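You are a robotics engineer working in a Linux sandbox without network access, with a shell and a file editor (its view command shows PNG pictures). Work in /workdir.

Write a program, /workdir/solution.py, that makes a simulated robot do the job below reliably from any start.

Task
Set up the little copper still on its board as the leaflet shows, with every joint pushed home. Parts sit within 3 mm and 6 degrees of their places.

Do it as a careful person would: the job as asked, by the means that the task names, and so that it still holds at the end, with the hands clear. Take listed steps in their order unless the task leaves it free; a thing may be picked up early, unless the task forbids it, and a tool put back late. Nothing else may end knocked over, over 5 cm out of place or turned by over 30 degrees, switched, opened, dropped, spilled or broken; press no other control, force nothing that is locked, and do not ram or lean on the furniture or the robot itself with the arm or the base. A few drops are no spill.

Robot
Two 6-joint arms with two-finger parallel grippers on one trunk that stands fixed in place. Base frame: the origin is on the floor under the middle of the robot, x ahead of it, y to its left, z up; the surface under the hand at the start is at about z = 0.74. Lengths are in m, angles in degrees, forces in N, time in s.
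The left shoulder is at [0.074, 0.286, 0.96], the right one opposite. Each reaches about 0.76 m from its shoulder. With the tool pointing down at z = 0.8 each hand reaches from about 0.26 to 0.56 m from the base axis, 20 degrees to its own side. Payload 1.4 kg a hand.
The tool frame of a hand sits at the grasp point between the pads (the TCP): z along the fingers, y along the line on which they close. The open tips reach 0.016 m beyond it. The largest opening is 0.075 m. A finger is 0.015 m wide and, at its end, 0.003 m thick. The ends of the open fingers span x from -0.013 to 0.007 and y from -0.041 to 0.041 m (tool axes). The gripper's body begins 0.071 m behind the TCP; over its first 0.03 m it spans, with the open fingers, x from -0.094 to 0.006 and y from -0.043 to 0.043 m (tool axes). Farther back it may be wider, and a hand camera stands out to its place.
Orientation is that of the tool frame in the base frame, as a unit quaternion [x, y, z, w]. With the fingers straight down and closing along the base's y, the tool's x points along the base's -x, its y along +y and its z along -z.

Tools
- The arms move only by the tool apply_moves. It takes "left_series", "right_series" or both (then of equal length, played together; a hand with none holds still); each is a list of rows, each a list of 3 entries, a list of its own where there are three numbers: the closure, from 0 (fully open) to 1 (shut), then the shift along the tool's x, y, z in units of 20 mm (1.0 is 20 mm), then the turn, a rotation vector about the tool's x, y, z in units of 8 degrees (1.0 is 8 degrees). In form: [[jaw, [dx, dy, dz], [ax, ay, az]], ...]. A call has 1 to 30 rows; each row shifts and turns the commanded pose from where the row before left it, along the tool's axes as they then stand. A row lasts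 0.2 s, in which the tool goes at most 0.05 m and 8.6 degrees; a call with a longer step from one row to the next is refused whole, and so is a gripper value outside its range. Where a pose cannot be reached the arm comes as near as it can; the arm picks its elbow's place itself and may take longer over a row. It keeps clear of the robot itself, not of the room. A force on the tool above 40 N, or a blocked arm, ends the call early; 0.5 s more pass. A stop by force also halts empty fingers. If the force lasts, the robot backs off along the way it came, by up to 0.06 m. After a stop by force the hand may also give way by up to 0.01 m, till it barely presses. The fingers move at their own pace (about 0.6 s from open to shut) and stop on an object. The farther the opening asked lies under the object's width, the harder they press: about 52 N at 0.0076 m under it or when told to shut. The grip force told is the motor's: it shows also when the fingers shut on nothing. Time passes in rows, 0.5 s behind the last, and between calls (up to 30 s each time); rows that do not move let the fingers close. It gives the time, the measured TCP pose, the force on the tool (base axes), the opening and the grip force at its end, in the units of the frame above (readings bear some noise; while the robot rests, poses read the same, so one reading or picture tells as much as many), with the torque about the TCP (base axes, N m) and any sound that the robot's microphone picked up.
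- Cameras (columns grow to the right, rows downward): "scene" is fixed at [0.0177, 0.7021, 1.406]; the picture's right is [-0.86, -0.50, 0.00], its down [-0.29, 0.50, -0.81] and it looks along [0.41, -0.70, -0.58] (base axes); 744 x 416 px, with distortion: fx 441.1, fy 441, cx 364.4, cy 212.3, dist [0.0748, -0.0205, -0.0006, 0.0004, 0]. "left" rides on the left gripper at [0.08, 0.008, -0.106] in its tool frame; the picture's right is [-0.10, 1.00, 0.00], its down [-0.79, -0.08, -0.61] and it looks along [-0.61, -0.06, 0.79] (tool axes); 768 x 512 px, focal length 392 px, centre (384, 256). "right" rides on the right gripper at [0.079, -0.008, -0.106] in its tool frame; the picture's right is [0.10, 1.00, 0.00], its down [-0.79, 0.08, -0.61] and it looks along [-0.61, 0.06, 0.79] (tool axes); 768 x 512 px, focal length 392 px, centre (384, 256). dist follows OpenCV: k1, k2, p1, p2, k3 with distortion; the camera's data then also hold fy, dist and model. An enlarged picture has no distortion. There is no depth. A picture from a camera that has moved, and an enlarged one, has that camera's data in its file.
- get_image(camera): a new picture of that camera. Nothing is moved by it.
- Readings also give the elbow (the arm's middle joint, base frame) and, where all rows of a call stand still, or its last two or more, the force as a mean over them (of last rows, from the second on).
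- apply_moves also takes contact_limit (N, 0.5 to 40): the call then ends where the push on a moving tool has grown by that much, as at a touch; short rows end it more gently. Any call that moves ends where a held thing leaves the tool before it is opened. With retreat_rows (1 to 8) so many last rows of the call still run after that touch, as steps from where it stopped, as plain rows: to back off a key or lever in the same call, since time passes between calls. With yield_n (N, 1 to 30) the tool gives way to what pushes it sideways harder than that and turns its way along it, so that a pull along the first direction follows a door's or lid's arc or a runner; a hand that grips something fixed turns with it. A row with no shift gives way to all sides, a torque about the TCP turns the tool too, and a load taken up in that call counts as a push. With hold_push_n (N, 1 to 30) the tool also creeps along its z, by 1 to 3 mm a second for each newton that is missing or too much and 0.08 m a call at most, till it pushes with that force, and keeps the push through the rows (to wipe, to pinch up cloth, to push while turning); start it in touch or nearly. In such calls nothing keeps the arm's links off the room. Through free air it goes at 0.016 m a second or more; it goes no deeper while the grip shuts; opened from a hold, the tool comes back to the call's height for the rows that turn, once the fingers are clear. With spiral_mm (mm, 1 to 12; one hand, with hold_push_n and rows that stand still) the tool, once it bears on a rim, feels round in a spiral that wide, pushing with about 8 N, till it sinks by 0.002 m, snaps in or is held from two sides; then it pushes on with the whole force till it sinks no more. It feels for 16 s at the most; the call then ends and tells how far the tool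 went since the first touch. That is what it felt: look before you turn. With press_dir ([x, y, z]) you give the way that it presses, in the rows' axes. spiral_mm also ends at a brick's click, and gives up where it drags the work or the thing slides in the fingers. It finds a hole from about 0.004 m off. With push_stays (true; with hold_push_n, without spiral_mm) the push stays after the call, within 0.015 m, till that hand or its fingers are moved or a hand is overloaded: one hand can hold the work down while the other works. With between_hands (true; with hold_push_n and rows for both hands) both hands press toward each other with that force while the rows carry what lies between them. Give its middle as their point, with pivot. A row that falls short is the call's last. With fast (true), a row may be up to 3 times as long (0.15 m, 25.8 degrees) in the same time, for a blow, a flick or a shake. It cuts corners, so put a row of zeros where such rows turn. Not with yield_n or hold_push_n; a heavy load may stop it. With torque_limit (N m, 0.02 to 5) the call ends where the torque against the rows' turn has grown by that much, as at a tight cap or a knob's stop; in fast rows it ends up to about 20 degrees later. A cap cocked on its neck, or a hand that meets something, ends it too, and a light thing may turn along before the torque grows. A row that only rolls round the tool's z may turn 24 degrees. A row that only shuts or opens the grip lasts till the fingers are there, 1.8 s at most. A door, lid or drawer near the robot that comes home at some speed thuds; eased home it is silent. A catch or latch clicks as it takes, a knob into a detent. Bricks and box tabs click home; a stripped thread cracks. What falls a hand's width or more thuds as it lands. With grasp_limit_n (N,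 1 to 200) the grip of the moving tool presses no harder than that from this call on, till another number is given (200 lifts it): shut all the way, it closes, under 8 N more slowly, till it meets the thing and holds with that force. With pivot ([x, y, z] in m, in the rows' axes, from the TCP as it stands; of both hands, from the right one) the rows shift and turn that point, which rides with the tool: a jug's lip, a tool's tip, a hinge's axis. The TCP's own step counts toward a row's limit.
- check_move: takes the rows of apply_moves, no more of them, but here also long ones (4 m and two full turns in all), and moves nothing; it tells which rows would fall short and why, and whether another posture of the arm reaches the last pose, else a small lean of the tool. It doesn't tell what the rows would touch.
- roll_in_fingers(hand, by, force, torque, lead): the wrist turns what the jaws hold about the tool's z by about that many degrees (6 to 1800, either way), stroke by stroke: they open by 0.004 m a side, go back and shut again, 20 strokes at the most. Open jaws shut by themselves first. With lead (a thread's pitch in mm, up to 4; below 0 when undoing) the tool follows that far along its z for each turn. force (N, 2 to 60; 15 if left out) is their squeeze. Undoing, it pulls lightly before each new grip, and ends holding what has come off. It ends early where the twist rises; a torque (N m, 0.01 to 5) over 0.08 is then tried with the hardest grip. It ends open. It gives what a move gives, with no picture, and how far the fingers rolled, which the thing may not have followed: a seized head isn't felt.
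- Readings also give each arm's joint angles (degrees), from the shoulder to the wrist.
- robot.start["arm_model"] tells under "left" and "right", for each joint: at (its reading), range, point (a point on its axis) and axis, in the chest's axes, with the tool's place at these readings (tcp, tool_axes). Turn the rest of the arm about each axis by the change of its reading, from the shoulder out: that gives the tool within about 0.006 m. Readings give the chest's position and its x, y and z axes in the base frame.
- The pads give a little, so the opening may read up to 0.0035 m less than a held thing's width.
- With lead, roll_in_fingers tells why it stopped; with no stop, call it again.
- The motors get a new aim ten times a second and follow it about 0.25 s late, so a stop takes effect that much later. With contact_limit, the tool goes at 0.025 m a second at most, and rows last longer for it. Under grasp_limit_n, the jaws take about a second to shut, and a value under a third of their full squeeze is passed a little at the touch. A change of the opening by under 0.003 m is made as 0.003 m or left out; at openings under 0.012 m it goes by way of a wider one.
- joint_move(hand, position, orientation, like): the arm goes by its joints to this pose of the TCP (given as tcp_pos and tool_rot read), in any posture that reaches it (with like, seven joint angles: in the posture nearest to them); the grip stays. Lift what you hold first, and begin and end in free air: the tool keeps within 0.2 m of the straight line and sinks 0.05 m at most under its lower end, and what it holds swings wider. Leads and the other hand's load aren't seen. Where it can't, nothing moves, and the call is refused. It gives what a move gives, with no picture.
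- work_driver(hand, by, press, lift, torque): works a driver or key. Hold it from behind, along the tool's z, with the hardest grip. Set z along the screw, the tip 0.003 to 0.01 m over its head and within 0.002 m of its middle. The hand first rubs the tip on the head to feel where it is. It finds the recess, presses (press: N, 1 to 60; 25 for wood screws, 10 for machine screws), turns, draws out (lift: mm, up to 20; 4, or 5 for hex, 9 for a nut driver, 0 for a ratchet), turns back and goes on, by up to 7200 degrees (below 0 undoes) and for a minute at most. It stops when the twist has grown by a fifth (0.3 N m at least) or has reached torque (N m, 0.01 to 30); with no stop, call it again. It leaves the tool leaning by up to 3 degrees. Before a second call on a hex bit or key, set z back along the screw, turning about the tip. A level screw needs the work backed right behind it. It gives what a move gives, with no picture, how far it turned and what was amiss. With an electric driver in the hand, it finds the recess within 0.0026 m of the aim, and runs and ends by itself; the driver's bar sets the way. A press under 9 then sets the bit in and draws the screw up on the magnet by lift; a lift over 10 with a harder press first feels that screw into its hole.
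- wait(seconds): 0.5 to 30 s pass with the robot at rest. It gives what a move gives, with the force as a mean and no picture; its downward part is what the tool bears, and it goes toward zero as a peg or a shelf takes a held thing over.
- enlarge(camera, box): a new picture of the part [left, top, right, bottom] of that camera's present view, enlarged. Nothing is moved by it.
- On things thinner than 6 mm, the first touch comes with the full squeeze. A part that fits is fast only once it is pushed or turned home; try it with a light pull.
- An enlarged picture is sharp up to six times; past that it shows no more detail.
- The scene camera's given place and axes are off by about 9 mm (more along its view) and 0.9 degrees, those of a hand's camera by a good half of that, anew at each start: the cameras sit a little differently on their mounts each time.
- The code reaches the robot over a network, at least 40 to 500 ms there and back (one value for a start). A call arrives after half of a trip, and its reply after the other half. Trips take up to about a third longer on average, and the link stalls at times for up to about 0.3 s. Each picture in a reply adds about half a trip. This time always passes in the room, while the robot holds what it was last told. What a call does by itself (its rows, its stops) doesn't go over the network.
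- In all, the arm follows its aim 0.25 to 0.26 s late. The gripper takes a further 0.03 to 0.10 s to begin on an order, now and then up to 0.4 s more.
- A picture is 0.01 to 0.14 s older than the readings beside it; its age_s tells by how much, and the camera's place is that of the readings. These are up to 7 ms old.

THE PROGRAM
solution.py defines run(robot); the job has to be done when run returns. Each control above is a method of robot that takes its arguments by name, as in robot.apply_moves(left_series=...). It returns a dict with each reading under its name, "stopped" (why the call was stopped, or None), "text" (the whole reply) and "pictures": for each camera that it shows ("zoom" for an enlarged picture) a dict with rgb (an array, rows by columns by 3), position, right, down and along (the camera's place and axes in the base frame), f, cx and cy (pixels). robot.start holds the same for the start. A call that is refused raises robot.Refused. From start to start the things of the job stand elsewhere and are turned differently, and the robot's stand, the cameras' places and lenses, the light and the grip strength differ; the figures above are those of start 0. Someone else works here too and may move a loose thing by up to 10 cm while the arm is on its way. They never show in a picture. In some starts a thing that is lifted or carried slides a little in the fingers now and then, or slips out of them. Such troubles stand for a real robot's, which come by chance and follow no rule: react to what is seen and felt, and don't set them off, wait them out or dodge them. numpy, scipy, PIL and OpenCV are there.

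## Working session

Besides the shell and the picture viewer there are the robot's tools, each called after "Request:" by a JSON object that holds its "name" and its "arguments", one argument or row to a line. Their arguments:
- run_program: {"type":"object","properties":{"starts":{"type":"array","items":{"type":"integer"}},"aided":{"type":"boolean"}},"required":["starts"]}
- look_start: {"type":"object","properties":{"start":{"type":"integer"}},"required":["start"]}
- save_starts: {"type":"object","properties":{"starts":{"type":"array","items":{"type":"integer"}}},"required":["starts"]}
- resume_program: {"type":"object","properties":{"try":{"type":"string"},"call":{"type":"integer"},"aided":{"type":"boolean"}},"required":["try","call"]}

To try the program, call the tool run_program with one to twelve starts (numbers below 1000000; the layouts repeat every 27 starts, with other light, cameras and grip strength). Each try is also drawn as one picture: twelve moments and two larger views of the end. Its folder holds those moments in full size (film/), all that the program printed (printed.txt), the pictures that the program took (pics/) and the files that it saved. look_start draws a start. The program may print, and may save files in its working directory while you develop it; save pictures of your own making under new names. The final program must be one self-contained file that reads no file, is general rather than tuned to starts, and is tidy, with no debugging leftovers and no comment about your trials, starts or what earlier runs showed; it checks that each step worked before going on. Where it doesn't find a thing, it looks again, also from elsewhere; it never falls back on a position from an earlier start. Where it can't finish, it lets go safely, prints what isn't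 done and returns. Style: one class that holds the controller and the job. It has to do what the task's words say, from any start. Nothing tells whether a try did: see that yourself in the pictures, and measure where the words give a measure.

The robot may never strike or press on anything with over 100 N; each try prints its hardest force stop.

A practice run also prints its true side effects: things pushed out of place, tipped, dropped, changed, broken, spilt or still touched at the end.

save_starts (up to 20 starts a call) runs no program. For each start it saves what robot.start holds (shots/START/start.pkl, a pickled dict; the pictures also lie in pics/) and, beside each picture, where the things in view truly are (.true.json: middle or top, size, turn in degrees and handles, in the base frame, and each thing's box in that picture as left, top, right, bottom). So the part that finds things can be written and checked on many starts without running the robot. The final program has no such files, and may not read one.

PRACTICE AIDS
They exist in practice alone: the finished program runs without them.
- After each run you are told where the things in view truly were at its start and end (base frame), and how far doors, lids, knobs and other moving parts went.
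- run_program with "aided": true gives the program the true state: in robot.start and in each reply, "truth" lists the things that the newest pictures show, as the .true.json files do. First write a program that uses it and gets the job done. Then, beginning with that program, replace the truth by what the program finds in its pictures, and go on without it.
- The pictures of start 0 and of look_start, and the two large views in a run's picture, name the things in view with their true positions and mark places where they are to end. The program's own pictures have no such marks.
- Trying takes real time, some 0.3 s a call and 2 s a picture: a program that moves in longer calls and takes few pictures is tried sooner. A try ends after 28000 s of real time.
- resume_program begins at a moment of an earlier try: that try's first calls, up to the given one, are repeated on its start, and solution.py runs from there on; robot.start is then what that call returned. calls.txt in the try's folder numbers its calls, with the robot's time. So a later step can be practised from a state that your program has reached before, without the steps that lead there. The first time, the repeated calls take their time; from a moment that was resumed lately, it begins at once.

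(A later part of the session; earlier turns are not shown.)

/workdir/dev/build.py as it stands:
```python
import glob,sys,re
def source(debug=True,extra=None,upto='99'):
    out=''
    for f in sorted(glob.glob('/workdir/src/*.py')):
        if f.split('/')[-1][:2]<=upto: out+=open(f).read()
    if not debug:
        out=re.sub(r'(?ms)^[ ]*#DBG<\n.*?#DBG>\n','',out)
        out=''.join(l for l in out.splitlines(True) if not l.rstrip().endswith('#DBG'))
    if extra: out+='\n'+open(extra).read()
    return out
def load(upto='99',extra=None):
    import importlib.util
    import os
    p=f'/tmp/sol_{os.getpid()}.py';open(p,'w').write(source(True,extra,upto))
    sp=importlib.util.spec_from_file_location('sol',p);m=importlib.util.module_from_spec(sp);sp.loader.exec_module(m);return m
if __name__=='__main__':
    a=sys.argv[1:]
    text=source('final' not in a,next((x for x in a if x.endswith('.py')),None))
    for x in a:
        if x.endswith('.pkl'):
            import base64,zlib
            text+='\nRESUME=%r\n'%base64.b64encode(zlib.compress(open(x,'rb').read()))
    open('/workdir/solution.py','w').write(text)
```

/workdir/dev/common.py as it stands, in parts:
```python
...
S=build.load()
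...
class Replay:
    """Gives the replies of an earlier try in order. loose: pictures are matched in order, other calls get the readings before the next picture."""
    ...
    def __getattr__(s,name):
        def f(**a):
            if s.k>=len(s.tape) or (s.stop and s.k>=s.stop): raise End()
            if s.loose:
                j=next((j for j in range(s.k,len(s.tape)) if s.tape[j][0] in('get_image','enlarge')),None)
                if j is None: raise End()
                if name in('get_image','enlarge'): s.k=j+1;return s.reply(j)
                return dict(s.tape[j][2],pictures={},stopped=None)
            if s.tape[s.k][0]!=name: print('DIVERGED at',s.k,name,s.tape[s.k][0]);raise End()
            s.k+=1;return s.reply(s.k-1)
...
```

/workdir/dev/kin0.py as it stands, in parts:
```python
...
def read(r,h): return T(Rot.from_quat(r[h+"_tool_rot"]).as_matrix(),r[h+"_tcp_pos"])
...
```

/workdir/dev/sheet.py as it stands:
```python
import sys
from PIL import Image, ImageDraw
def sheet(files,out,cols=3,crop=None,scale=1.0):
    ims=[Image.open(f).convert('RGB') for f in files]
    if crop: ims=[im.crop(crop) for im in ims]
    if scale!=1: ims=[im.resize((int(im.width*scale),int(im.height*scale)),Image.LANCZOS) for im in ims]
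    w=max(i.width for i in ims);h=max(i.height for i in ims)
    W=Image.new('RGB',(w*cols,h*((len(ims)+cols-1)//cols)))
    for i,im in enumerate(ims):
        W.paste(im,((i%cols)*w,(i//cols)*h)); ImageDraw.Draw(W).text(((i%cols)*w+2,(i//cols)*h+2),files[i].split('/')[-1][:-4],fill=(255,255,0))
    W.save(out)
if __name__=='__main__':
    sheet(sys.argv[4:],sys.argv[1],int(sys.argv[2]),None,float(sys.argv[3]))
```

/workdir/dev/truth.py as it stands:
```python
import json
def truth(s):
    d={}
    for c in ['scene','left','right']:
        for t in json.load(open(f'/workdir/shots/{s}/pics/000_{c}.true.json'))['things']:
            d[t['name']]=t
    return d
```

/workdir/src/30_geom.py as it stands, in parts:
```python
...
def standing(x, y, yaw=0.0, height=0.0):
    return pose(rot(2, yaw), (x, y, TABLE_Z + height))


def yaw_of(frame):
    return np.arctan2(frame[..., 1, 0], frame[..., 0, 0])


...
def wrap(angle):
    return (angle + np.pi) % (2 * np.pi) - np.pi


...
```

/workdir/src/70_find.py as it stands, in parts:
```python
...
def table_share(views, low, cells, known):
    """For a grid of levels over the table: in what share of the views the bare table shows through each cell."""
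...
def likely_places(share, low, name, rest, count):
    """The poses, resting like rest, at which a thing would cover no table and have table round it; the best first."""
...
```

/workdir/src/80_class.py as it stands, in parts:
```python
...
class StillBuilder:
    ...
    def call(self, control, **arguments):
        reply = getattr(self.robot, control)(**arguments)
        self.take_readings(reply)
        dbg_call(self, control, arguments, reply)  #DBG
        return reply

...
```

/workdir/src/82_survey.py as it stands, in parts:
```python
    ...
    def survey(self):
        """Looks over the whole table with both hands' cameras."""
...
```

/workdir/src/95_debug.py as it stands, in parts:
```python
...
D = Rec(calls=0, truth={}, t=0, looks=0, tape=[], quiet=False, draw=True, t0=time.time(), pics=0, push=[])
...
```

Request:
{"name": "run_program", "arguments": {
  "starts": [1,2,3,4,6,8,11,12,16,17,19,13],
  "aided": true
}}

```text
start 1: the program ran to its end; ended at 88 s after 50 calls; force stops 0; side effects: none; picture: runs/013_start1/film.png
truly, at the start (base frame, m): still board middle [0.342, -0.17, 0.754], turned -160.0 degrees; spirit burner middle [0.31, 0.025, 0.758], turned -140.0 degrees; iron furnace middle [0.397, 0.144, 0.766], turned 142.0 degrees; copper boiler middle [0.56, 0.101, 0.778], turned 169.0 degrees; herb sieve middle [0.43, 0.359, 0.756], turned -110.0 degrees; copper dome middle [0.263, 0.286, 0.77], turned 156.0 degrees; tasting cup middle [0.509, -0.457, 0.761], turned -114.0 degrees; tub stand middle [0.369, -0.571, 0.772], turned -7.0 degrees; cooling tub middle [0.561, -0.038, 0.778], turned 158.0 degrees; copper worm middle [0.555, -0.186, 0.781], turned 70.0 degrees; swan neck middle [0.335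, -0.386, 0.782], turned 169.0 degrees; thermometer middle [0.548, -0.539, 0.752], turned -169.0 degrees; pipe holder middle [0.336, -0.386, 0.759], turned 169.0 degrees; thermometer holder middle [0.33, -0.475, 0.749], turned -90.0 degrees
truly, at the end (base frame, m): still board middle [0.342, -0.17, 0.754], turned -160.0 degrees; spirit burner middle [0.31, 0.025, 0.758], turned -140.0 degrees; iron furnace middle [0.397, 0.144, 0.766], turned 142.0 degrees; copper boiler middle [0.56, 0.101, 0.778], turned 169.0 degrees; herb sieve middle [0.43, 0.359, 0.756], turned -110.0 degrees; copper dome middle [0.263, 0.286, 0.77], turned 156.0 degrees; tasting cup middle [0.509, -0.457, 0.761], turned -114.0 degrees; tub stand middle [0.369, -0.571, 0.772], turned -7.0 degrees; cooling tub middle [0.561, -0.038, 0.778], turned 158.0 degrees; copper worm middle [0.555, -0.186, 0.781], turned 70.0 degrees; swan neck middle [0.335, -0.386, 0.782], turned 169.0 degrees; thermometer middle [0.548, -0.539, 0.752], turned -169.0 degrees; pipe holder middle [0.336, -0.386, 0.759], turned 169.0 degrees; thermometer holder middle [0.33, -0.475, 0.749], turned -90.0 degrees

start 2: the program ran to its end; ended at 87 s after 50 calls; force stops 0; side effects: none; picture: runs/013_start2/film.png
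truly, at the start (base frame, m): still board middle [0.429, -0.044, 0.754], turned 26.0 degrees; spirit burner middle [0.192, 0.384, 0.758], turned 124.0 degrees; iron furnace middle [0.251, 0.216, 0.766], turned 37.0 degrees; copper boiler middle [0.418, 0.151, 0.778], turned -85.0 degrees; herb sieve middle [0.413, 0.439, 0.756], turned -144.0 degrees; copper dome middle [0.434, 0.329, 0.77], turned 86.0 degrees; tasting cup middle [0.341, -0.503, 0.761], turned -117.0 degrees; tub stand middle [0.312, -0.233, 0.772], turned -157.0 degrees; cooling tub middle [0.533, -0.266, 0.778], turned -39.0 degrees; copper worm middle [0.201, -0.502, 0.781], turned 132.0 degrees; swan neck middle [0.5, -0.411, 0.782], turned 146.0 degrees; thermometer middle [0.206, -0.407, 0.752], turned -35.0 degrees; thermometer holder middle [0.28, -0.475, 0.749], turned -90.0 degrees; pipe holder middle [0.501, -0.412, 0.759], turned 146.0 degrees
truly, at the end (base frame, m): still board middle [0.429, -0.044, 0.754], turned 26.0 degrees; spirit burner middle [0.192, 0.384, 0.758], turned 124.0 degrees; iron furnace middle [0.251, 0.216, 0.766], turned 37.0 degrees; copper boiler middle [0.418, 0.151, 0.778], turned -85.0 degrees; herb sieve middle [0.413, 0.439, 0.756], turned -144.0 degrees; copper dome middle [0.434, 0.329, 0.77], turned 86.0 degrees; tasting cup middle [0.341, -0.503, 0.761], turned -117.0 degrees; tub stand middle [0.312, -0.233, 0.772], turned -157.0 degrees; cooling tub middle [0.533, -0.266, 0.778], turned -39.0 degrees; copper worm middle [0.201, -0.502, 0.781], turned 132.0 degrees; swan neck middle [0.5, -0.411, 0.782], turned 146.0 degrees; thermometer middle [0.206, -0.407, 0.752], turned -35.0 degrees; thermometer holder middle [0.28, -0.475, 0.749], turned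 -90.0 degrees; pipe holder middle [0.501, -0.412, 0.759], turned 146.0 degrees

start 3: the program ran to its end; ended at 97 s after 50 calls; force stops 0; side effects: none; picture: runs/013_start3/film.png
truly, at the start (base frame, m): still board middle [0.456, -0.073, 0.754], turned -95.0 degrees; spirit burner middle [0.293, 0.051, 0.758], turned -105.0 degrees; iron furnace middle [0.392, 0.176, 0.766], turned -16.0 degrees; copper boiler middle [0.542, 0.174, 0.778], turned -112.0 degrees; herb sieve middle [0.318, 0.371, 0.756], turned -45.0 degrees; copper dome middle [0.586, 0.025, 0.77], turned -74.0 degrees; tasting cup middle [0.332, -0.234, 0.761], turned -103.0 degrees; tub stand middle [0.48, -0.261, 0.772], turned 12.0 degrees; cooling tub middle [0.591, -0.116, 0.778], turned -93.0 degrees; copper worm middle [0.667, -0.473, 0.781], turned -22.0 degrees; swan neck middle [0.436, -0.396, 0.782], turned -172.0 degrees; thermometer middle [0.338, -0.316, 0.752], turned 32.0 degrees; pipe holder middle [0.436, -0.396, 0.759], turned -172.0 degrees; thermometer holder middle [0.38, -0.475, 0.749], turned -90.0 degrees
truly, at the end (base frame, m): still board middle [0.456, -0.073, 0.754], turned -95.0 degrees; spirit burner middle [0.293, 0.051, 0.758], turned -105.0 degrees; iron furnace middle [0.392, 0.176, 0.766], turned -16.0 degrees; copper boiler middle [0.542, 0.174, 0.778], turned -112.0 degrees; herb sieve middle [0.318, 0.371, 0.756], turned -45.0 degrees; copper dome middle [0.586, 0.025, 0.77], turned -74.0 degrees; tasting cup middle [0.332, -0.234, 0.761], turned -103.0 degrees; tub stand middle [0.48, -0.261, 0.772], turned 12.0 degrees; cooling tub middle [0.591, -0.116, 0.778], turned -93.0 degrees; copper worm middle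 [0.667, -0.473, 0.781], turned -22.0 degrees; swan neck middle [0.436, -0.396, 0.782], turned -172.0 degrees; thermometer middle [0.338, -0.316, 0.752], turned 32.0 degrees; pipe holder middle [0.436, -0.396, 0.759], turned -172.0 degrees; thermometer holder middle [0.38, -0.475, 0.749], turned -90.0 degrees

start 4: the program ran to its end; ended at 91 s after 50 calls; force stops 0; side effects: none; picture: runs/013_start4/film.png
truly, at the start (base frame, m): still board middle [0.417, -0.097, 0.754], turned 95.0 degrees; spirit burner middle [0.552, -0.015, 0.758], turned 89.0 degrees; iron furnace middle [0.478, 0.136, 0.766], turned -73.0 degrees; copper boiler middle [0.474, 0.293, 0.778], turned 70.0 degrees; herb sieve middle [0.403, 0.448, 0.756], turned -143.0 degrees; copper dome middle [0.333, 0.236, 0.77], turned -33.0 degrees; tasting cup middle [0.509, -0.297, 0.761], turned -126.0 degrees; tub stand middle [0.633, -0.308, 0.772], turned -19.0 degrees; cooling tub middle [0.459, -0.573, 0.778], turned 141.0 degrees; copper worm middle [0.349, -0.28, 0.781], turned -165.0 degrees; swan neck middle [0.513, -0.412, 0.782], turned -168.0 degrees; thermometer middle [0.276, -0.44, 0.752], turned 66.0 degrees; thermometer holder middle [0.38, -0.475, 0.749], turned -90.0 degrees; pipe holder middle [0.514, -0.412, 0.759], turned -168.0 degrees
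truly, at the end (base frame, m): still board middle [0.417, -0.097, 0.754], turned 95.0 degrees; spirit burner middle [0.552, -0.015, 0.758], turned 89.0 degrees; iron furnace middle [0.478, 0.136, 0.766], turned -73.0 degrees; copper boiler middle [0.474, 0.293, 0.778], turned 70.0 degrees; herb sieve middle [0.403, 0.448, 0.756], turned -143.0 degrees; copper dome middle [0.333, 0.236, 0.77], turned -33.0 degrees; tasting cup middle [0.509, -0.297, 0.761], turned -126.0 degrees; tub stand middle [0.633, -0.308, 0.772], turned -19.0 degrees; cooling tub middle [0.459, -0.573, 0.778], turned 141.0 degrees; copper worm middle [0.349, -0.28, 0.781], turned -165.0 degrees; swan neck middle [0.513, -0.412, 0.782], turned -168.0 degrees; thermometer middle [0.276, -0.44, 0.752], turned 66.0 degrees; pipe holder middle [0.514, -0.412, 0.759], turned -168.0 degrees

start 6: the program ran to its end; ended at 88 s after 50 calls; force stops 0; side effects: none; picture: runs/013_start6/film.png
truly, at the start (base frame, m): still board middle [0.397, 0.16, 0.754], turned -172.0 degrees; spirit burner middle [0.512, 0.47, 0.758], turned 137.0 degrees; iron furnace middle [0.337, 0.345, 0.766], turned 0.0 degrees; copper boiler middle [0.533, 0.334, 0.778], turned -81.0 degrees; herb sieve middle [0.61, 0.517, 0.756], turned 75.0 degrees; copper dome middle [0.483, 0.586, 0.77], turned -57.0 degrees; tasting cup middle [0.507, -0.362, 0.761], turned -134.0 degrees; tub stand middle [0.613, 0.069, 0.772], turned -50.0 degrees; cooling tub middle [0.551, -0.059, 0.778], turned -87.0 degrees; copper worm middle [0.322, -0.175, 0.781], turned -55.0 degrees; swan neck middle [0.494, -0.182, 0.782], turned 175.0 degrees; thermometer middle [0.741, -0.068, 0.752], turned -163.0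 degrees; thermometer holder middle [0.38, -0.275, 0.749], turned -90.0 degrees; pipe holder middle [0.494, -0.182, 0.759], turned 175.0 degrees
truly, at the end (base frame, m): still board middle [0.397, 0.16, 0.754], turned -172.0 degrees; spirit burner middle [0.512, 0.47, 0.758], turned 137.0 degrees; iron furnace middle [0.337, 0.345, 0.766], turned 0.0 degrees; copper boiler middle [0.533, 0.334, 0.778], turned -81.0 degrees; herb sieve middle [0.61, 0.517, 0.756], turned 75.0 degrees; copper dome middle [0.483, 0.586, 0.77], turned -57.0 degrees; tasting cup middle [0.507, -0.362, 0.761], turned -134.0 degrees; tub stand middle [0.613, 0.069, 0.772], turned -50.0 degrees; cooling tub middle [0.551, -0.059, 0.778], turned -87.0 degrees; copper worm middle [0.322, -0.175, 0.781], turned -55.0 degrees; swan neck middle [0.494, -0.182, 0.782], turned 175.0 degrees; thermometer middle [0.741, -0.068, 0.752], turned -163.0 degrees; thermometer holder middle [0.38, -0.275, 0.749], turned -90.0 degrees; pipe holder middle [0.494, -0.182, 0.759], turned 175.0 degrees

start 8: the program ran to its end; ended at 87 s after 50 calls; force stops 0; side effects: none; picture: runs/013_start8/film.png
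truly, at the start (base frame, m): still board middle [0.336, 0.055, 0.754], turned 167.0 degrees; spirit burner middle [0.299, 0.493, 0.758], turned -52.0 degrees; iron furnace middle [0.325, 0.289, 0.766], turned -62.0 degrees; copper boiler middle [0.609, 0.305, 0.778], turned -140.0 degrees; herb sieve middle [0.458, 0.413, 0.756], turned -49.0 degrees; copper dome middle [0.536, -0.072, 0.77], turned 170.0 degrees; tasting cup middle [0.367, -0.439, 0.761], turned 99.0 degrees; tub stand middle [0.231, -0.207, 0.772], turned 172.0 degrees; cooling tub middle [0.643, -0.366, 0.778], turned -109.0 degrees; copper worm middle [0.188, -0.391, 0.781], turned -82.0 degrees; swan neck middle [0.462, -0.27, 0.782], turned -161.0 degrees; thermometer middle [0.362, -0.095, 0.752], turned -104.0 degrees; pipe holder middle [0.462, -0.27, 0.759], turned -161.0 degrees; thermometer holder middle [0.28, -0.425, 0.749], turned -90.0 degrees; leaflet middle [0.715, -0.047, 0.873], turned -88.0 degrees; white cachaca bottle middle [0.745, -0.52, 0.877], turned -90.0 degrees
truly, at the end (base frame, m): still board middle [0.336, 0.055, 0.754], turned 167.0 degrees; spirit burner middle [0.299, 0.493, 0.758], turned -52.0 degrees; iron furnace middle [0.325, 0.289, 0.766], turned -62.0 degrees; copper boiler middle [0.609, 0.305, 0.778], turned -140.0 degrees; herb sieve middle [0.458, 0.413, 0.756], turned -49.0 degrees; copper dome middle [0.536, -0.072, 0.77], turned 170.0 degrees; tasting cup middle [0.367, -0.439, 0.761], turned 99.0 degrees; tub stand middle [0.231, -0.207, 0.772], turned 172.0 degrees; cooling tub middle [0.643, -0.366, 0.778], turned -109.0 degrees; copper worm middle [0.188, -0.391, 0.781], turned -82.0 degrees; swan neck middle [0.462, -0.27, 0.782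], turned -161.0 degrees; thermometer middle [0.362, -0.095, 0.752], turned -104.0 degrees; thermometer holder middle [0.28, -0.425, 0.749], turned -90.0 degrees; pipe holder middle [0.462, -0.27, 0.759], turned -161.0 degrees

start 11: the program ran to its end; ended at 91 s after 50 calls; force stops 0; side effects: none; picture: runs/013_start11/film.png
truly, at the start (base frame, m): still board middle [0.361, -0.036, 0.754], turned 83.0 degrees; spirit burner middle [0.379, 0.149, 0.758], turned -17.0 degrees; iron furnace middle [0.455, 0.377, 0.766], turned -164.0 degrees; copper boiler middle [0.569, 0.137, 0.778], turned -93.0 degrees; herb sieve middle [0.519, 0.251, 0.756], turned 22.0 degrees; copper dome middle [0.534, -0.116, 0.77], turned 38.0 degrees; tasting cup middle [0.532, -0.529, 0.761], turned 60.0 degrees; tub stand middle [0.278, -0.251, 0.772], turned -17.0 degrees; cooling tub middle [0.505, -0.236, 0.778], turned 164.0 degrees; copper worm middle [0.613, -0.571, 0.781], turned -44.0 degrees; swan neck middle [0.495, -0.405, 0.782], turned -169.0 degrees; thermometer middle [0.265, -0.333, 0.752], turned 25.0 degrees; pipe holder middle [0.495, -0.405, 0.759], turned -169.0 degrees; thermometer holder middle [0.33, -0.525, 0.749], turned -90.0 degrees; leaflet middle [0.728, -0.181, 0.873], turned -95.0 degrees
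truly, at the end (base frame, m): still board middle [0.361, -0.036, 0.754], turned 83.0 degrees; iron furnace middle [0.455, 0.377, 0.766], turned -164.0 degrees; copper boiler middle [0.569, 0.137, 0.778], turned -93.0 degrees; herb sieve middle [0.519, 0.251, 0.756], turned 22.0 degrees; copper dome middle [0.534, -0.116, 0.77], turned 38.0 degrees; tasting cup middle [0.532, -0.529, 0.761], turned 60.0 degrees; tub stand middle [0.278, -0.251, 0.772], turned -17.0 degrees; cooling tub middle [0.505, -0.236, 0.778], turned 164.0 degrees; copper worm middle [0.613, -0.571, 0.781], turned -44.0 degrees; swan neck middle [0.495, -0.405, 0.782], turned -169.0 degrees; thermometer middle [0.265, -0.333, 0.752], turned 25.0 degrees; thermometer holder middle [0.33, -0.525, 0.749], turned -90.0 degrees; pipe holder middle [0.495, -0.405, 0.759], turned -169.0 degrees

start 12: the program ran to its end; ended at 94 s after 50 calls; force stops 0; side effects: none; picture: runs/013_start12/film.png
truly, at the start (base frame, m): still board middle [0.518, -0.049, 0.754], turned 1.0 degrees; spirit burner middle [0.74, 0.385, 0.758], turned 133.0 degrees; iron furnace middle [0.31, 0.161, 0.766], turned -163.0 degrees; copper boiler middle [0.565, 0.295, 0.778], turned -63.0 degrees; herb sieve middle [0.437, 0.134, 0.756], turned 174.0 degrees; copper dome middle [0.371, 0.355, 0.77], turned -118.0 degrees; tasting cup middle [0.476, -0.353, 0.761], turned -79.0 degrees; tub stand middle [0.664, -0.237, 0.772], turned 159.0 degrees; cooling tub middle [0.536, 0.09, 0.778], turned -146.0 degrees; copper worm middle [0.305, -0.305, 0.781], turned -102.0 degrees; swan neck middle [0.473, -0.276, 0.782], turned -172.0 degrees; thermometer middle [0.318, -0.02, 0.752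], turned 177.0 degrees; thermometer holder middle [0.38, -0.375, 0.749], turned -90.0 degrees; pipe holder middle [0.473, -0.275, 0.759], turned -172.0 degrees
truly, at the end (base frame, m): still board middle [0.518, -0.049, 0.754], turned 1.0 degrees; spirit burner middle [0.74, 0.385, 0.758], turned 133.0 degrees; iron furnace middle [0.31, 0.161, 0.766], turned -163.0 degrees; copper boiler middle [0.565, 0.295, 0.778], turned -63.0 degrees; herb sieve middle [0.437, 0.134, 0.756], turned 174.0 degrees; copper dome middle [0.371, 0.355, 0.77], turned -118.0 degrees; tasting cup middle [0.476, -0.353, 0.761], turned -79.0 degrees; tub stand middle [0.664, -0.237, 0.772], turned 159.0 degrees; cooling tub middle [0.536, 0.09, 0.778], turned -146.0 degrees; copper worm middle [0.305, -0.305, 0.781], turned -102.0 degrees; swan neck middle [0.473, -0.276, 0.782], turned -172.0 degrees; thermometer middle [0.318, -0.02, 0.752], turned 177.0 degrees; thermometer holder middle [0.38, -0.375, 0.749], turned -90.0 degrees; pipe holder middle [0.473, -0.275, 0.759], turned -172.0 degrees

start 16: the program ran to its end; ended at 87 s after 50 calls; force stops 0; side effects: none; picture: runs/013_start16/film.png
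truly, at the start (base frame, m): still board middle [0.475, -0.034, 0.754], turned -8.0 degrees; spirit burner middle [0.413, 0.186, 0.758], turned -138.0 degrees; iron furnace middle [0.394, 0.382, 0.766], turned 166.0 degrees; copper boiler middle [0.563, 0.319, 0.778], turned -126.0 degrees; herb sieve middle [0.543, 0.467, 0.756], turned -116.0 degrees; copper dome middle [0.564, 0.121, 0.77], turned -43.0 degrees; tasting cup middle [0.33, -0.308, 0.761], turned 168.0 degrees; tub stand middle [0.684, 0.006, 0.772], turned -79.0 degrees; cooling tub middle [0.515, -0.476, 0.778], turned 95.0 degrees; copper worm middle [0.363, -0.198, 0.781], turned -37.0 degrees; swan neck middle [0.636, -0.294, 0.782], turned 146.0 degrees; thermometer middle [0.505, -0.344, 0.752], turned -133.0 degrees; thermometer holder middle [0.43, -0.425, 0.749], turned -90.0 degrees; pipe holder middle [0.637, -0.295, 0.759], turned 146.0 degrees
truly, at the end (base frame, m): still board middle [0.475, -0.034, 0.754], turned -8.0 degrees; spirit burner middle [0.413, 0.186, 0.758], turned -138.0 degrees; iron furnace middle [0.394, 0.382, 0.766], turned 166.0 degrees; copper boiler middle [0.563, 0.319, 0.778], turned -126.0 degrees; herb sieve middle [0.543, 0.467, 0.756], turned -116.0 degrees; copper dome middle [0.564, 0.121, 0.77], turned -43.0 degrees; tasting cup middle [0.33, -0.308, 0.761], turned 168.0 degrees; tub stand middle [0.684, 0.006, 0.772], turned -79.0 degrees; cooling tub middle [0.515, -0.476, 0.778], turned 95.0 degrees; copper worm middle [0.363, -0.198, 0.781], turned -37.0 degrees; swan neck middle [0.636, -0.294, 0.782], turned 146.0 degrees; thermometer middle [0.505, -0.344, 0.752], turned -133.0 degrees; thermometer holder middle [0.43, -0.425, 0.749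], turned -90.0 degrees; pipe holder middle [0.637, -0.295, 0.759], turned 146.0 degrees

start 17: the program ran to its end; ended at 89 s after 50 calls; force stops 0; side effects: none; picture: runs/013_start17/film.png
truly, at the start (base frame, m): still board middle [0.471, -0.004, 0.754], turned 79.0 degrees; spirit burner middle [0.267, -0.02, 0.758], turned -140.0 degrees; iron furnace middle [0.335, -0.265, 0.766], turned 114.0 degrees; copper boiler middle [0.436, 0.362, 0.778], turned -98.0 degrees; herb sieve middle [0.326, 0.255, 0.756], turned -91.0 degrees; copper dome middle [0.412, 0.232, 0.77], turned -173.0 degrees; tasting cup middle [0.503, -0.2, 0.761], turned -69.0 degrees; tub stand middle [0.53, -0.552, 0.772], turned 51.0 degrees; cooling tub middle [0.522, -0.338, 0.778], turned -160.0 degrees; copper worm middle [0.377, -0.621, 0.781], turned 130.0 degrees; swan neck middle [0.328, -0.493, 0.782], turned -177.0 degrees; thermometer middle [0.172, -0.502, 0.752], turned 169.0 degrees; thermometer holder middle [0.28, -0.575, 0.749], turned -90.0 degrees; pipe holder middle [0.329, -0.493, 0.759], turned -177.0 degrees
truly, at the end (base frame, m): still board middle [0.471, -0.004, 0.754], turned 79.0 degrees; spirit burner middle [0.267, -0.02, 0.758], turned -140.0 degrees; iron furnace middle [0.335, -0.265, 0.766], turned 114.0 degrees; copper boiler middle [0.436, 0.362, 0.778], turned -98.0 degrees; herb sieve middle [0.326, 0.255, 0.756], turned -91.0 degrees; copper dome middle [0.412, 0.232, 0.77], turned -173.0 degrees; tasting cup middle [0.503, -0.2, 0.761], turned -69.0 degrees; tub stand middle [0.53, -0.552, 0.772], turned 51.0 degrees; cooling tub middle [0.522, -0.338, 0.778], turned -160.0 degrees; copper worm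 middle [0.377, -0.621, 0.781], turned 130.0 degrees; swan neck middle [0.328, -0.493, 0.782], turned -177.0 degrees; thermometer middle [0.172, -0.502, 0.752], turned 169.0 degrees; pipe holder middle [0.329, -0.493, 0.759], turned -177.0 degrees; thermometer holder middle [0.28, -0.575, 0.749], turned -90.0 degrees; leaflet middle [0.691, -0.236, 0.873], turned -88.0 degrees

start 19: the program ran to its end; ended at 104 s after 50 calls; force stops 0; side effects: none; picture: runs/013_start19/film.png
truly, at the start (base frame, m): still board middle [0.398, -0.066, 0.754], turned 43.0 degrees; spirit burner middle [0.433, 0.454, 0.758], turned 60.0 degrees; iron furnace middle [0.3, 0.299, 0.766], turned -178.0 degrees; copper boiler middle [0.289, 0.157, 0.778], turned -153.0 degrees; herb sieve middle [0.512, 0.17, 0.756], turned 18.0 degrees; copper dome middle [0.494, 0.328, 0.77], turned -8.0 degrees; tasting cup middle [0.59, -0.398, 0.761], turned 72.0 degrees; tub stand middle [0.27, -0.265, 0.772], turned -177.0 degrees; cooling tub middle [0.69, -0.324, 0.778], turned 39.0 degrees; copper worm middle [0.519, -0.308, 0.781], turned 141.0 degrees; swan neck middle [0.344, -0.405, 0.782], turned 179.0 degrees; thermometer middle [0.359, -0.252, 0.752], turned -29.0 degrees; pipe holder middle [0.344, -0.405, 0.759], turned 179.0 degrees; thermometer holder middle [0.33, -0.475, 0.749], turned -90.0 degrees
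truly, at the end (base frame, m): still board middle [0.398, -0.066, 0.754], turned 43.0 degrees; spirit burner middle [0.433, 0.454, 0.758], turned 60.0 degrees; iron furnace middle [0.3, 0.299, 0.766], turned -178.0 degrees; copper boiler middle [0.289, 0.157, 0.778], turned -153.0 degrees; herb sieve middle [0.512, 0.17, 0.756], turned 18.0 degrees; copper dome middle [0.494, 0.328, 0.77], turned -8.0 degrees; tasting cup middle [0.59, -0.398, 0.761], turned 72.0 degrees; tub stand middle [0.27, -0.265, 0.772], turned -177.0 degrees; cooling tub middle [0.69, -0.324, 0.778], turned 39.0 degrees; copper worm middle [0.519, -0.308, 0.781], turned 141.0 degrees; swan neck middle [0.344, -0.405, 0.782], turned 179.0 degrees; thermometer middle [0.359, -0.252, 0.752], turned -29.0 degrees; pipe holder middle [0.344, -0.405, 0.759], turned 179.0 degrees; thermometer holder middle [0.33, -0.475, 0.749], turned -90.0 degrees

start 13: the program ran to its end; ended at 95 s after 50 calls; force stops 0; side effects: none; picture: runs/013_start13/film.png
truly, at the start (base frame, m): still board middle [0.411, 0.003, 0.754], turned -152.0 degrees; spirit burner middle [0.348, 0.193, 0.758], turned 35.0 degrees; iron furnace middle [0.335, 0.308, 0.766], turned -8.0 degrees; copper boiler middle [0.544, 0.224, 0.778], turned -97.0 degrees; herb sieve middle [0.502, 0.527, 0.756], turned 55.0 degrees; copper dome middle [0.518, 0.362, 0.77], turned 37.0 degrees; tasting cup middle [0.65, -0.312, 0.761], turned -7.0 degrees; tub stand middle [0.545, -0.183, 0.772], turned 13.0 degrees; cooling tub middle [0.452, -0.493, 0.778], turned 159.0 degrees; copper worm middle [0.304, -0.213, 0.781], turned -50.0 degrees; swan neck middle [0.449, -0.279, 0.782], turned -171.0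 degrees; thermometer middle [0.391, -0.164, 0.752], turned 116.0 degrees; thermometer holder middle [0.38, -0.375, 0.749], turned -90.0 degrees; pipe holder middle [0.45, -0.279, 0.759], turned -171.0 degrees; leaflet middle [0.747, 0.052, 0.873], turned -96.0 degrees
truly, at the end (base frame, m): still board middle [0.411, 0.003, 0.754], turned -152.0 degrees; spirit burner middle [0.348, 0.193, 0.758], turned 35.0 degrees; iron furnace middle [0.335, 0.308, 0.766], turned -8.0 degrees; copper boiler middle [0.544, 0.224, 0.778], turned -97.0 degrees; herb sieve middle [0.502, 0.527, 0.756], turned 55.0 degrees; copper dome middle [0.518, 0.362, 0.77], turned 37.0 degrees; tasting cup middle [0.65, -0.312, 0.761], turned -7.0 degrees; tub stand middle [0.545, -0.183, 0.772], turned 13.0 degrees; cooling tub middle [0.452, -0.493, 0.778], turned 159.0 degrees; copper worm middle [0.304, -0.213, 0.781], turned -50.0 degrees; swan neck middle [0.449, -0.279, 0.782], turned -171.0 degrees; thermometer middle [0.391, -0.164, 0.752], turned 116.0 degrees; thermometer holder middle [0.38, -0.375, 0.749], turned -90.0 degrees; pipe holder middle [0.45, -0.279, 0.759], turned -171.0 degrees
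```

```bash
cd /workdir; cat > dev/surveys.py <<'E'
"""Survey views from tapes, with the truth at the end of the survey."""
from common import *
RUNS={s:'013_start%d/'%s for s in (1,2,3,4,6,8,11,12,13,16,17,19)}
RUNS.update({0:'012_start0/',7:'012_start7/',15:'012_start15/',9:'011_start9/'})
def load(s):
    S.D.quiet=True;keep=S.log;S.log=lambda *a:None;S.D.truth={}
    B=S.StillBuilder(Replay(RUNS[s],loose=True))
    B.follow=lambda arm,q:B.call('wait');B.park=lambda arm:None
    views=B.survey();S.log=keep
    del B.follow,B.park
    T={n:S.standing(*t['centre'][:2],t['yaw']*S.DEG,t['foot_top_z'][0]-.74) for n,t in S.D.truth.items()}
    return B,views,T
E
cat > dev/t.py <<'E'
from surveys import *
for s in map(int,sys.argv[1:]):
    t=time.time();B,views,T=load(s);t1=time.time()
    low=np.array([0.12,-0.76]);cells=(180,380)
    share=S.table_share(views,low,cells,[]);t2=time.time()
    c=S.likely_places(share,low,'board',np.eye(4),5)
    print(s,'%.1f %.1f %.1f'%(t1-t,t2-t1,time.time()-t2),'true',T['board'][:2,3],S.yaw_of(T['board'])/S.DEG,[(round(float(k),2),(f[:2,3]-T['board'][:2,3]).round(3),round(S.wrap(S.yaw_of(f)-S.yaw_of(T['board']))/S.DEG)) for k,f in c])
    cv2.imwrite('/tmp/share%d.png'%s,np.uint8(np.hstack([share[k] for k in (0,2,5,8)])*255)[::-1])
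E
cd dev; python3 t.py 1 2 3 4 6 8; python3 sheet.py /tmp/a.png 2 1 /tmp/share{1,2,3,4}.png
```

```text
Traceback (most recent call last):
  File "/workdir/dev/t.py", line 3, in <module>
    t=time.time();B,views,T=load(s);t1=time.time()
                            ~~~~^^^
  File "/workdir/dev/surveys.py", line 7, in load
    B=S.StillBuilder(Replay(RUNS[s],loose=True))
                     ~~~~~~^^^^^^^^^^^^^^^^^^^^
  File "/workdir/dev/common.py", line 29, in __init__
    s.dir=glob.glob(f'/workdir/runs/{run}*')[0];s.tape,start,pics=pickle.load(open(s.dir+'/tape.pkl','rb'))
                                                                              ~~~~^^^^^^^^^^^^^^^^^^^^^^^^
NotADirectoryError: [Errno 20] Not a directory: '/workdir/runs/013_start1/log.txt/tape.pkl'
Traceback (most recent call last):
  File "/workdir/dev/sheet.py", line 13, in <module>
    sheet(sys.argv[4:],sys.argv[1],int(sys.argv[2]),None,float(sys.argv[3]))
    ~~~~~^^^^^^^^^^^^^^^^^^^^^^^^^^^^^^^^^^^^^^^^^^^^^^^^^^^^^^^^^^^^^^^^^^^
  File "/workdir/dev/sheet.py", line 4, in sheet
    ims=[Image.open(f).convert('RGB') for f in files]
         ~~~~~~~~~~^^^
FileNotFoundError: [Errno 2] No such file or directory: '/tmp/share1.png'
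```

View /tmp/a.png

```text
The path /tmp/a.png does not exist. Please provide a valid path.
```

```bash
cd /workdir/dev; sed -i "s|s.dir=glob.glob(f'/workdir/runs/{run}\*')\[0\];|s.dir=f'/workdir/runs/{run}';|" common.py; python3 t.py 1 2 3 4 6 8; python3 sheet.py /tmp/a.png 2 1 /tmp/share{1,2,3,4}.png
```

```text
1 0.7 0.6 0.4 true [ 0.34 -0.17] -160.0 [(0.15, array([0.33, 0.54]), 70), (0.15, array([0.33, 0.53]), -110), (0.14, array([0.33, 0.55]), -110), (0.13, array([ 0.33, -0.2 ]), 130), (0.13, array([0.33, 0.52]), 70)]
2 0.7 0.6 0.4 true [ 0.43 -0.04] 25.999999999999996 [(0.13, array([ 0.22, -0.3 ]), -46), (0.12, array([0.26, 0.36]), 54), (0.12, array([ 0.21, -0.3 ]), 134), (0.12, array([0.27, 0.39]), -116), (0.12, array([ 0.26, -0.29]), -106)]
3 0.6 0.6 0.4 true [ 0.46 -0.07] -95.0 [(0.15, array([ 0.17, -0.15]), 65), (0.14, array([ 0.21, -0.11]), -175), (0.14, array([ 0.21, -0.11]), 5), (0.14, array([ 0.16, -0.09]), 125), (0.13, array([ 0.2 , -0.09]), -175)]
4 0.6 0.6 0.4 true [ 0.42 -0.1 ] 95.0 [(0.14, array([ 0.26, -0.13]), -15), (0.14, array([ 0.26, -0.15]), 175), (0.14, array([ 0.23, -0.12]), -55), (0.13, array([ 0.26, -0.13]), 175), (0.13, array([ 0.23, -0.17]), -125)]
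6 0.6 0.6 0.4 true [0.4  0.16] -172.0 [(0.1, array([0.26, 0.37]), -158), (0.09, array([0.26, 0.37]), 22), (0.09, array([0.19, 0.33]), 22), (0.09, array([0.19, 0.33]), -158), (0.09, array([0.24, 0.36]), 22)]
8 0.7 0.7 0.4 true [0.34 0.06] 167.0 [(0.15, array([ 0.4 , -0.33]), 103), (0.15, array([ 0.4 , -0.34]), -77), (0.13, array([ 0.36, -0.3 ]), -137), (0.13, array([ 0.4 , -0.32]), -77), (0.13, array([ 0.35, -0.37]), 163)]
```

View /tmp/a.png

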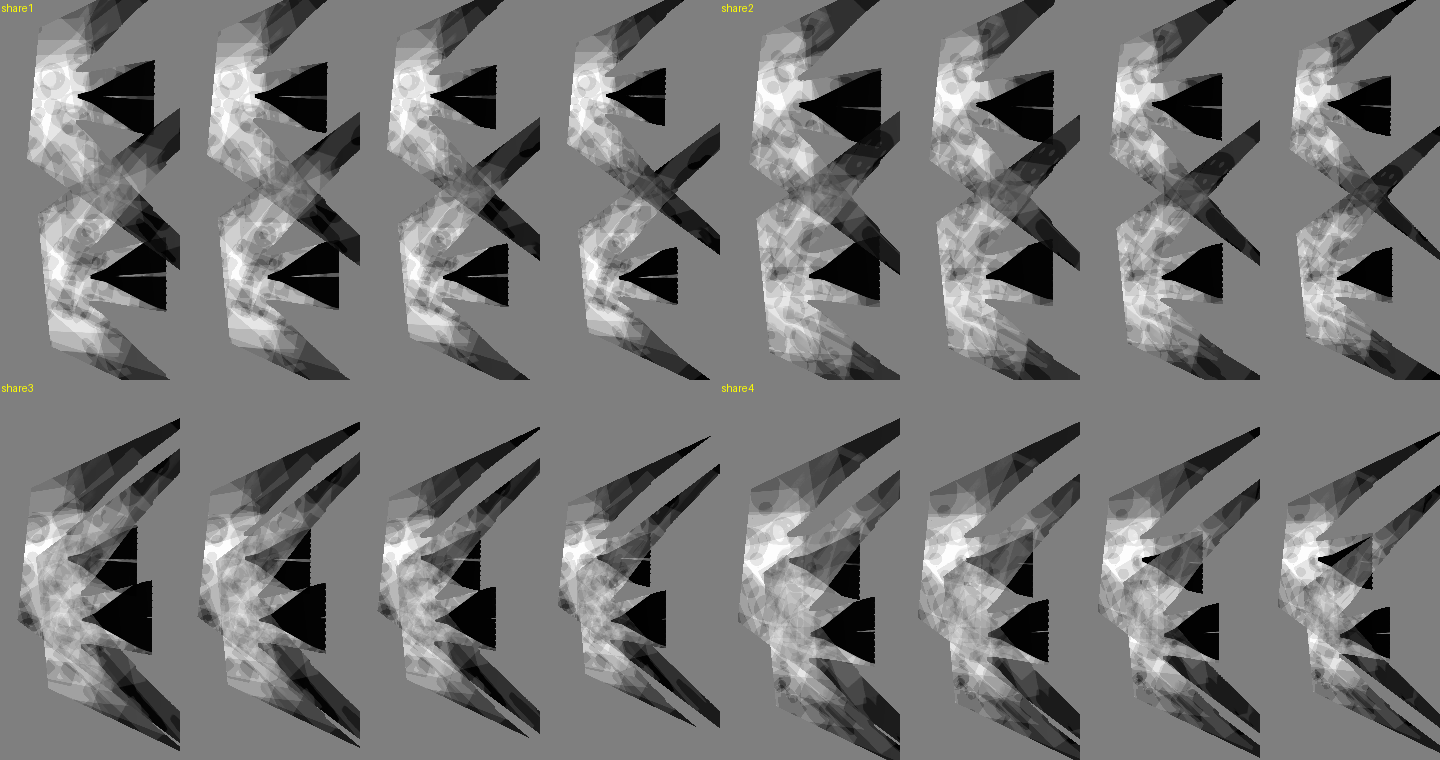

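```bash
cd /workdir/dev; python3 - <<'E'
s=open('common.py').read()
s=s.replace("return dict(s.tape[j][2],pictures={},stopped=None)","i=max([i for i in range(j) if s.tape[i][2].get('left_tcp_pos') is not None],default=None)\n                return dict(s.start if i is None else s.tape[i][2],pictures={},stopped=None)")
open('common.py','w').write(s)
s=open('surveys.py').read()
s=s.replace("B.park=lambda arm:None","B.park=lambda arm:B.call('wait')")
open('surveys.py','w').write(s)
E
python3 t.py 1 2 3 4 6 8; python3 sheet.py /tmp/a.png 2 1 /tmp/share{1,2,3,4}.png
```

```text
1 0.8 0.6 0.4 true [ 0.34 -0.17] -160.0 [(0.29, array([0.  , 0.01]), -180), (0.28, array([-0.  ,  0.01]), 0), (0.22, array([-0.  , -0.01]), 170), (0.22, array([0.02, 0.02]), -180), (0.22, array([-0.02,  0.  ]), 0)]
2 0.7 0.7 0.4 true [ 0.43 -0.04] 25.999999999999996 [(0.31, array([ 0.01, -0.  ]), 4), (0.31, array([ 0.01, -0.  ]), -176), (0.24, array([0.03, 0.01]), 4), (0.24, array([-0.01, -0.01]), -176), (0.23, array([-0.01, -0.01]), 4)]
3 0.7 0.6 0.4 true [ 0.46 -0.07] -95.0 [(0.28, array([0.  , 0.01]), 175), (0.27, array([0.  , 0.01]), -5), (0.25, array([0.01, 0.03]), 175), (0.23, array([0.01, 0.03]), -5), (0.22, array([ 0.  , -0.01]), -5)]
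4 0.7 0.6 0.4 true [ 0.42 -0.1 ] 95.0 [(0.2, array([0.01, 0.01]), -5), (0.19, array([ 0.01, -0.01]), -5), (0.19, array([ 0.01, -0.01]), 175), (0.19, array([0.01, 0.01]), 175), (0.17, array([0.01, 0.03]), -5)]
6 0.7 0.6 0.4 true [0.4  0.16] -172.0 [(0.31, array([0.01, 0.  ]), -178), (0.3, array([0.01, 0.  ]), 2), (0.24, array([-0.01,  0.  ]), 2), (0.24, array([-0.01,  0.  ]), -178), (0.24, array([0.  , 0.02]), -178)]
8 0.7 0.6 0.4 true [0.34 0.06] 167.0 [(0.31, array([0., 0.]), -177), (0.31, array([0., 0.]), 3), (0.25, array([ 0.02, -0.  ]), -177), (0.24, array([0.  , 0.02]), -177), (0.23, array([-0.02,  0.01]), 3)]
```

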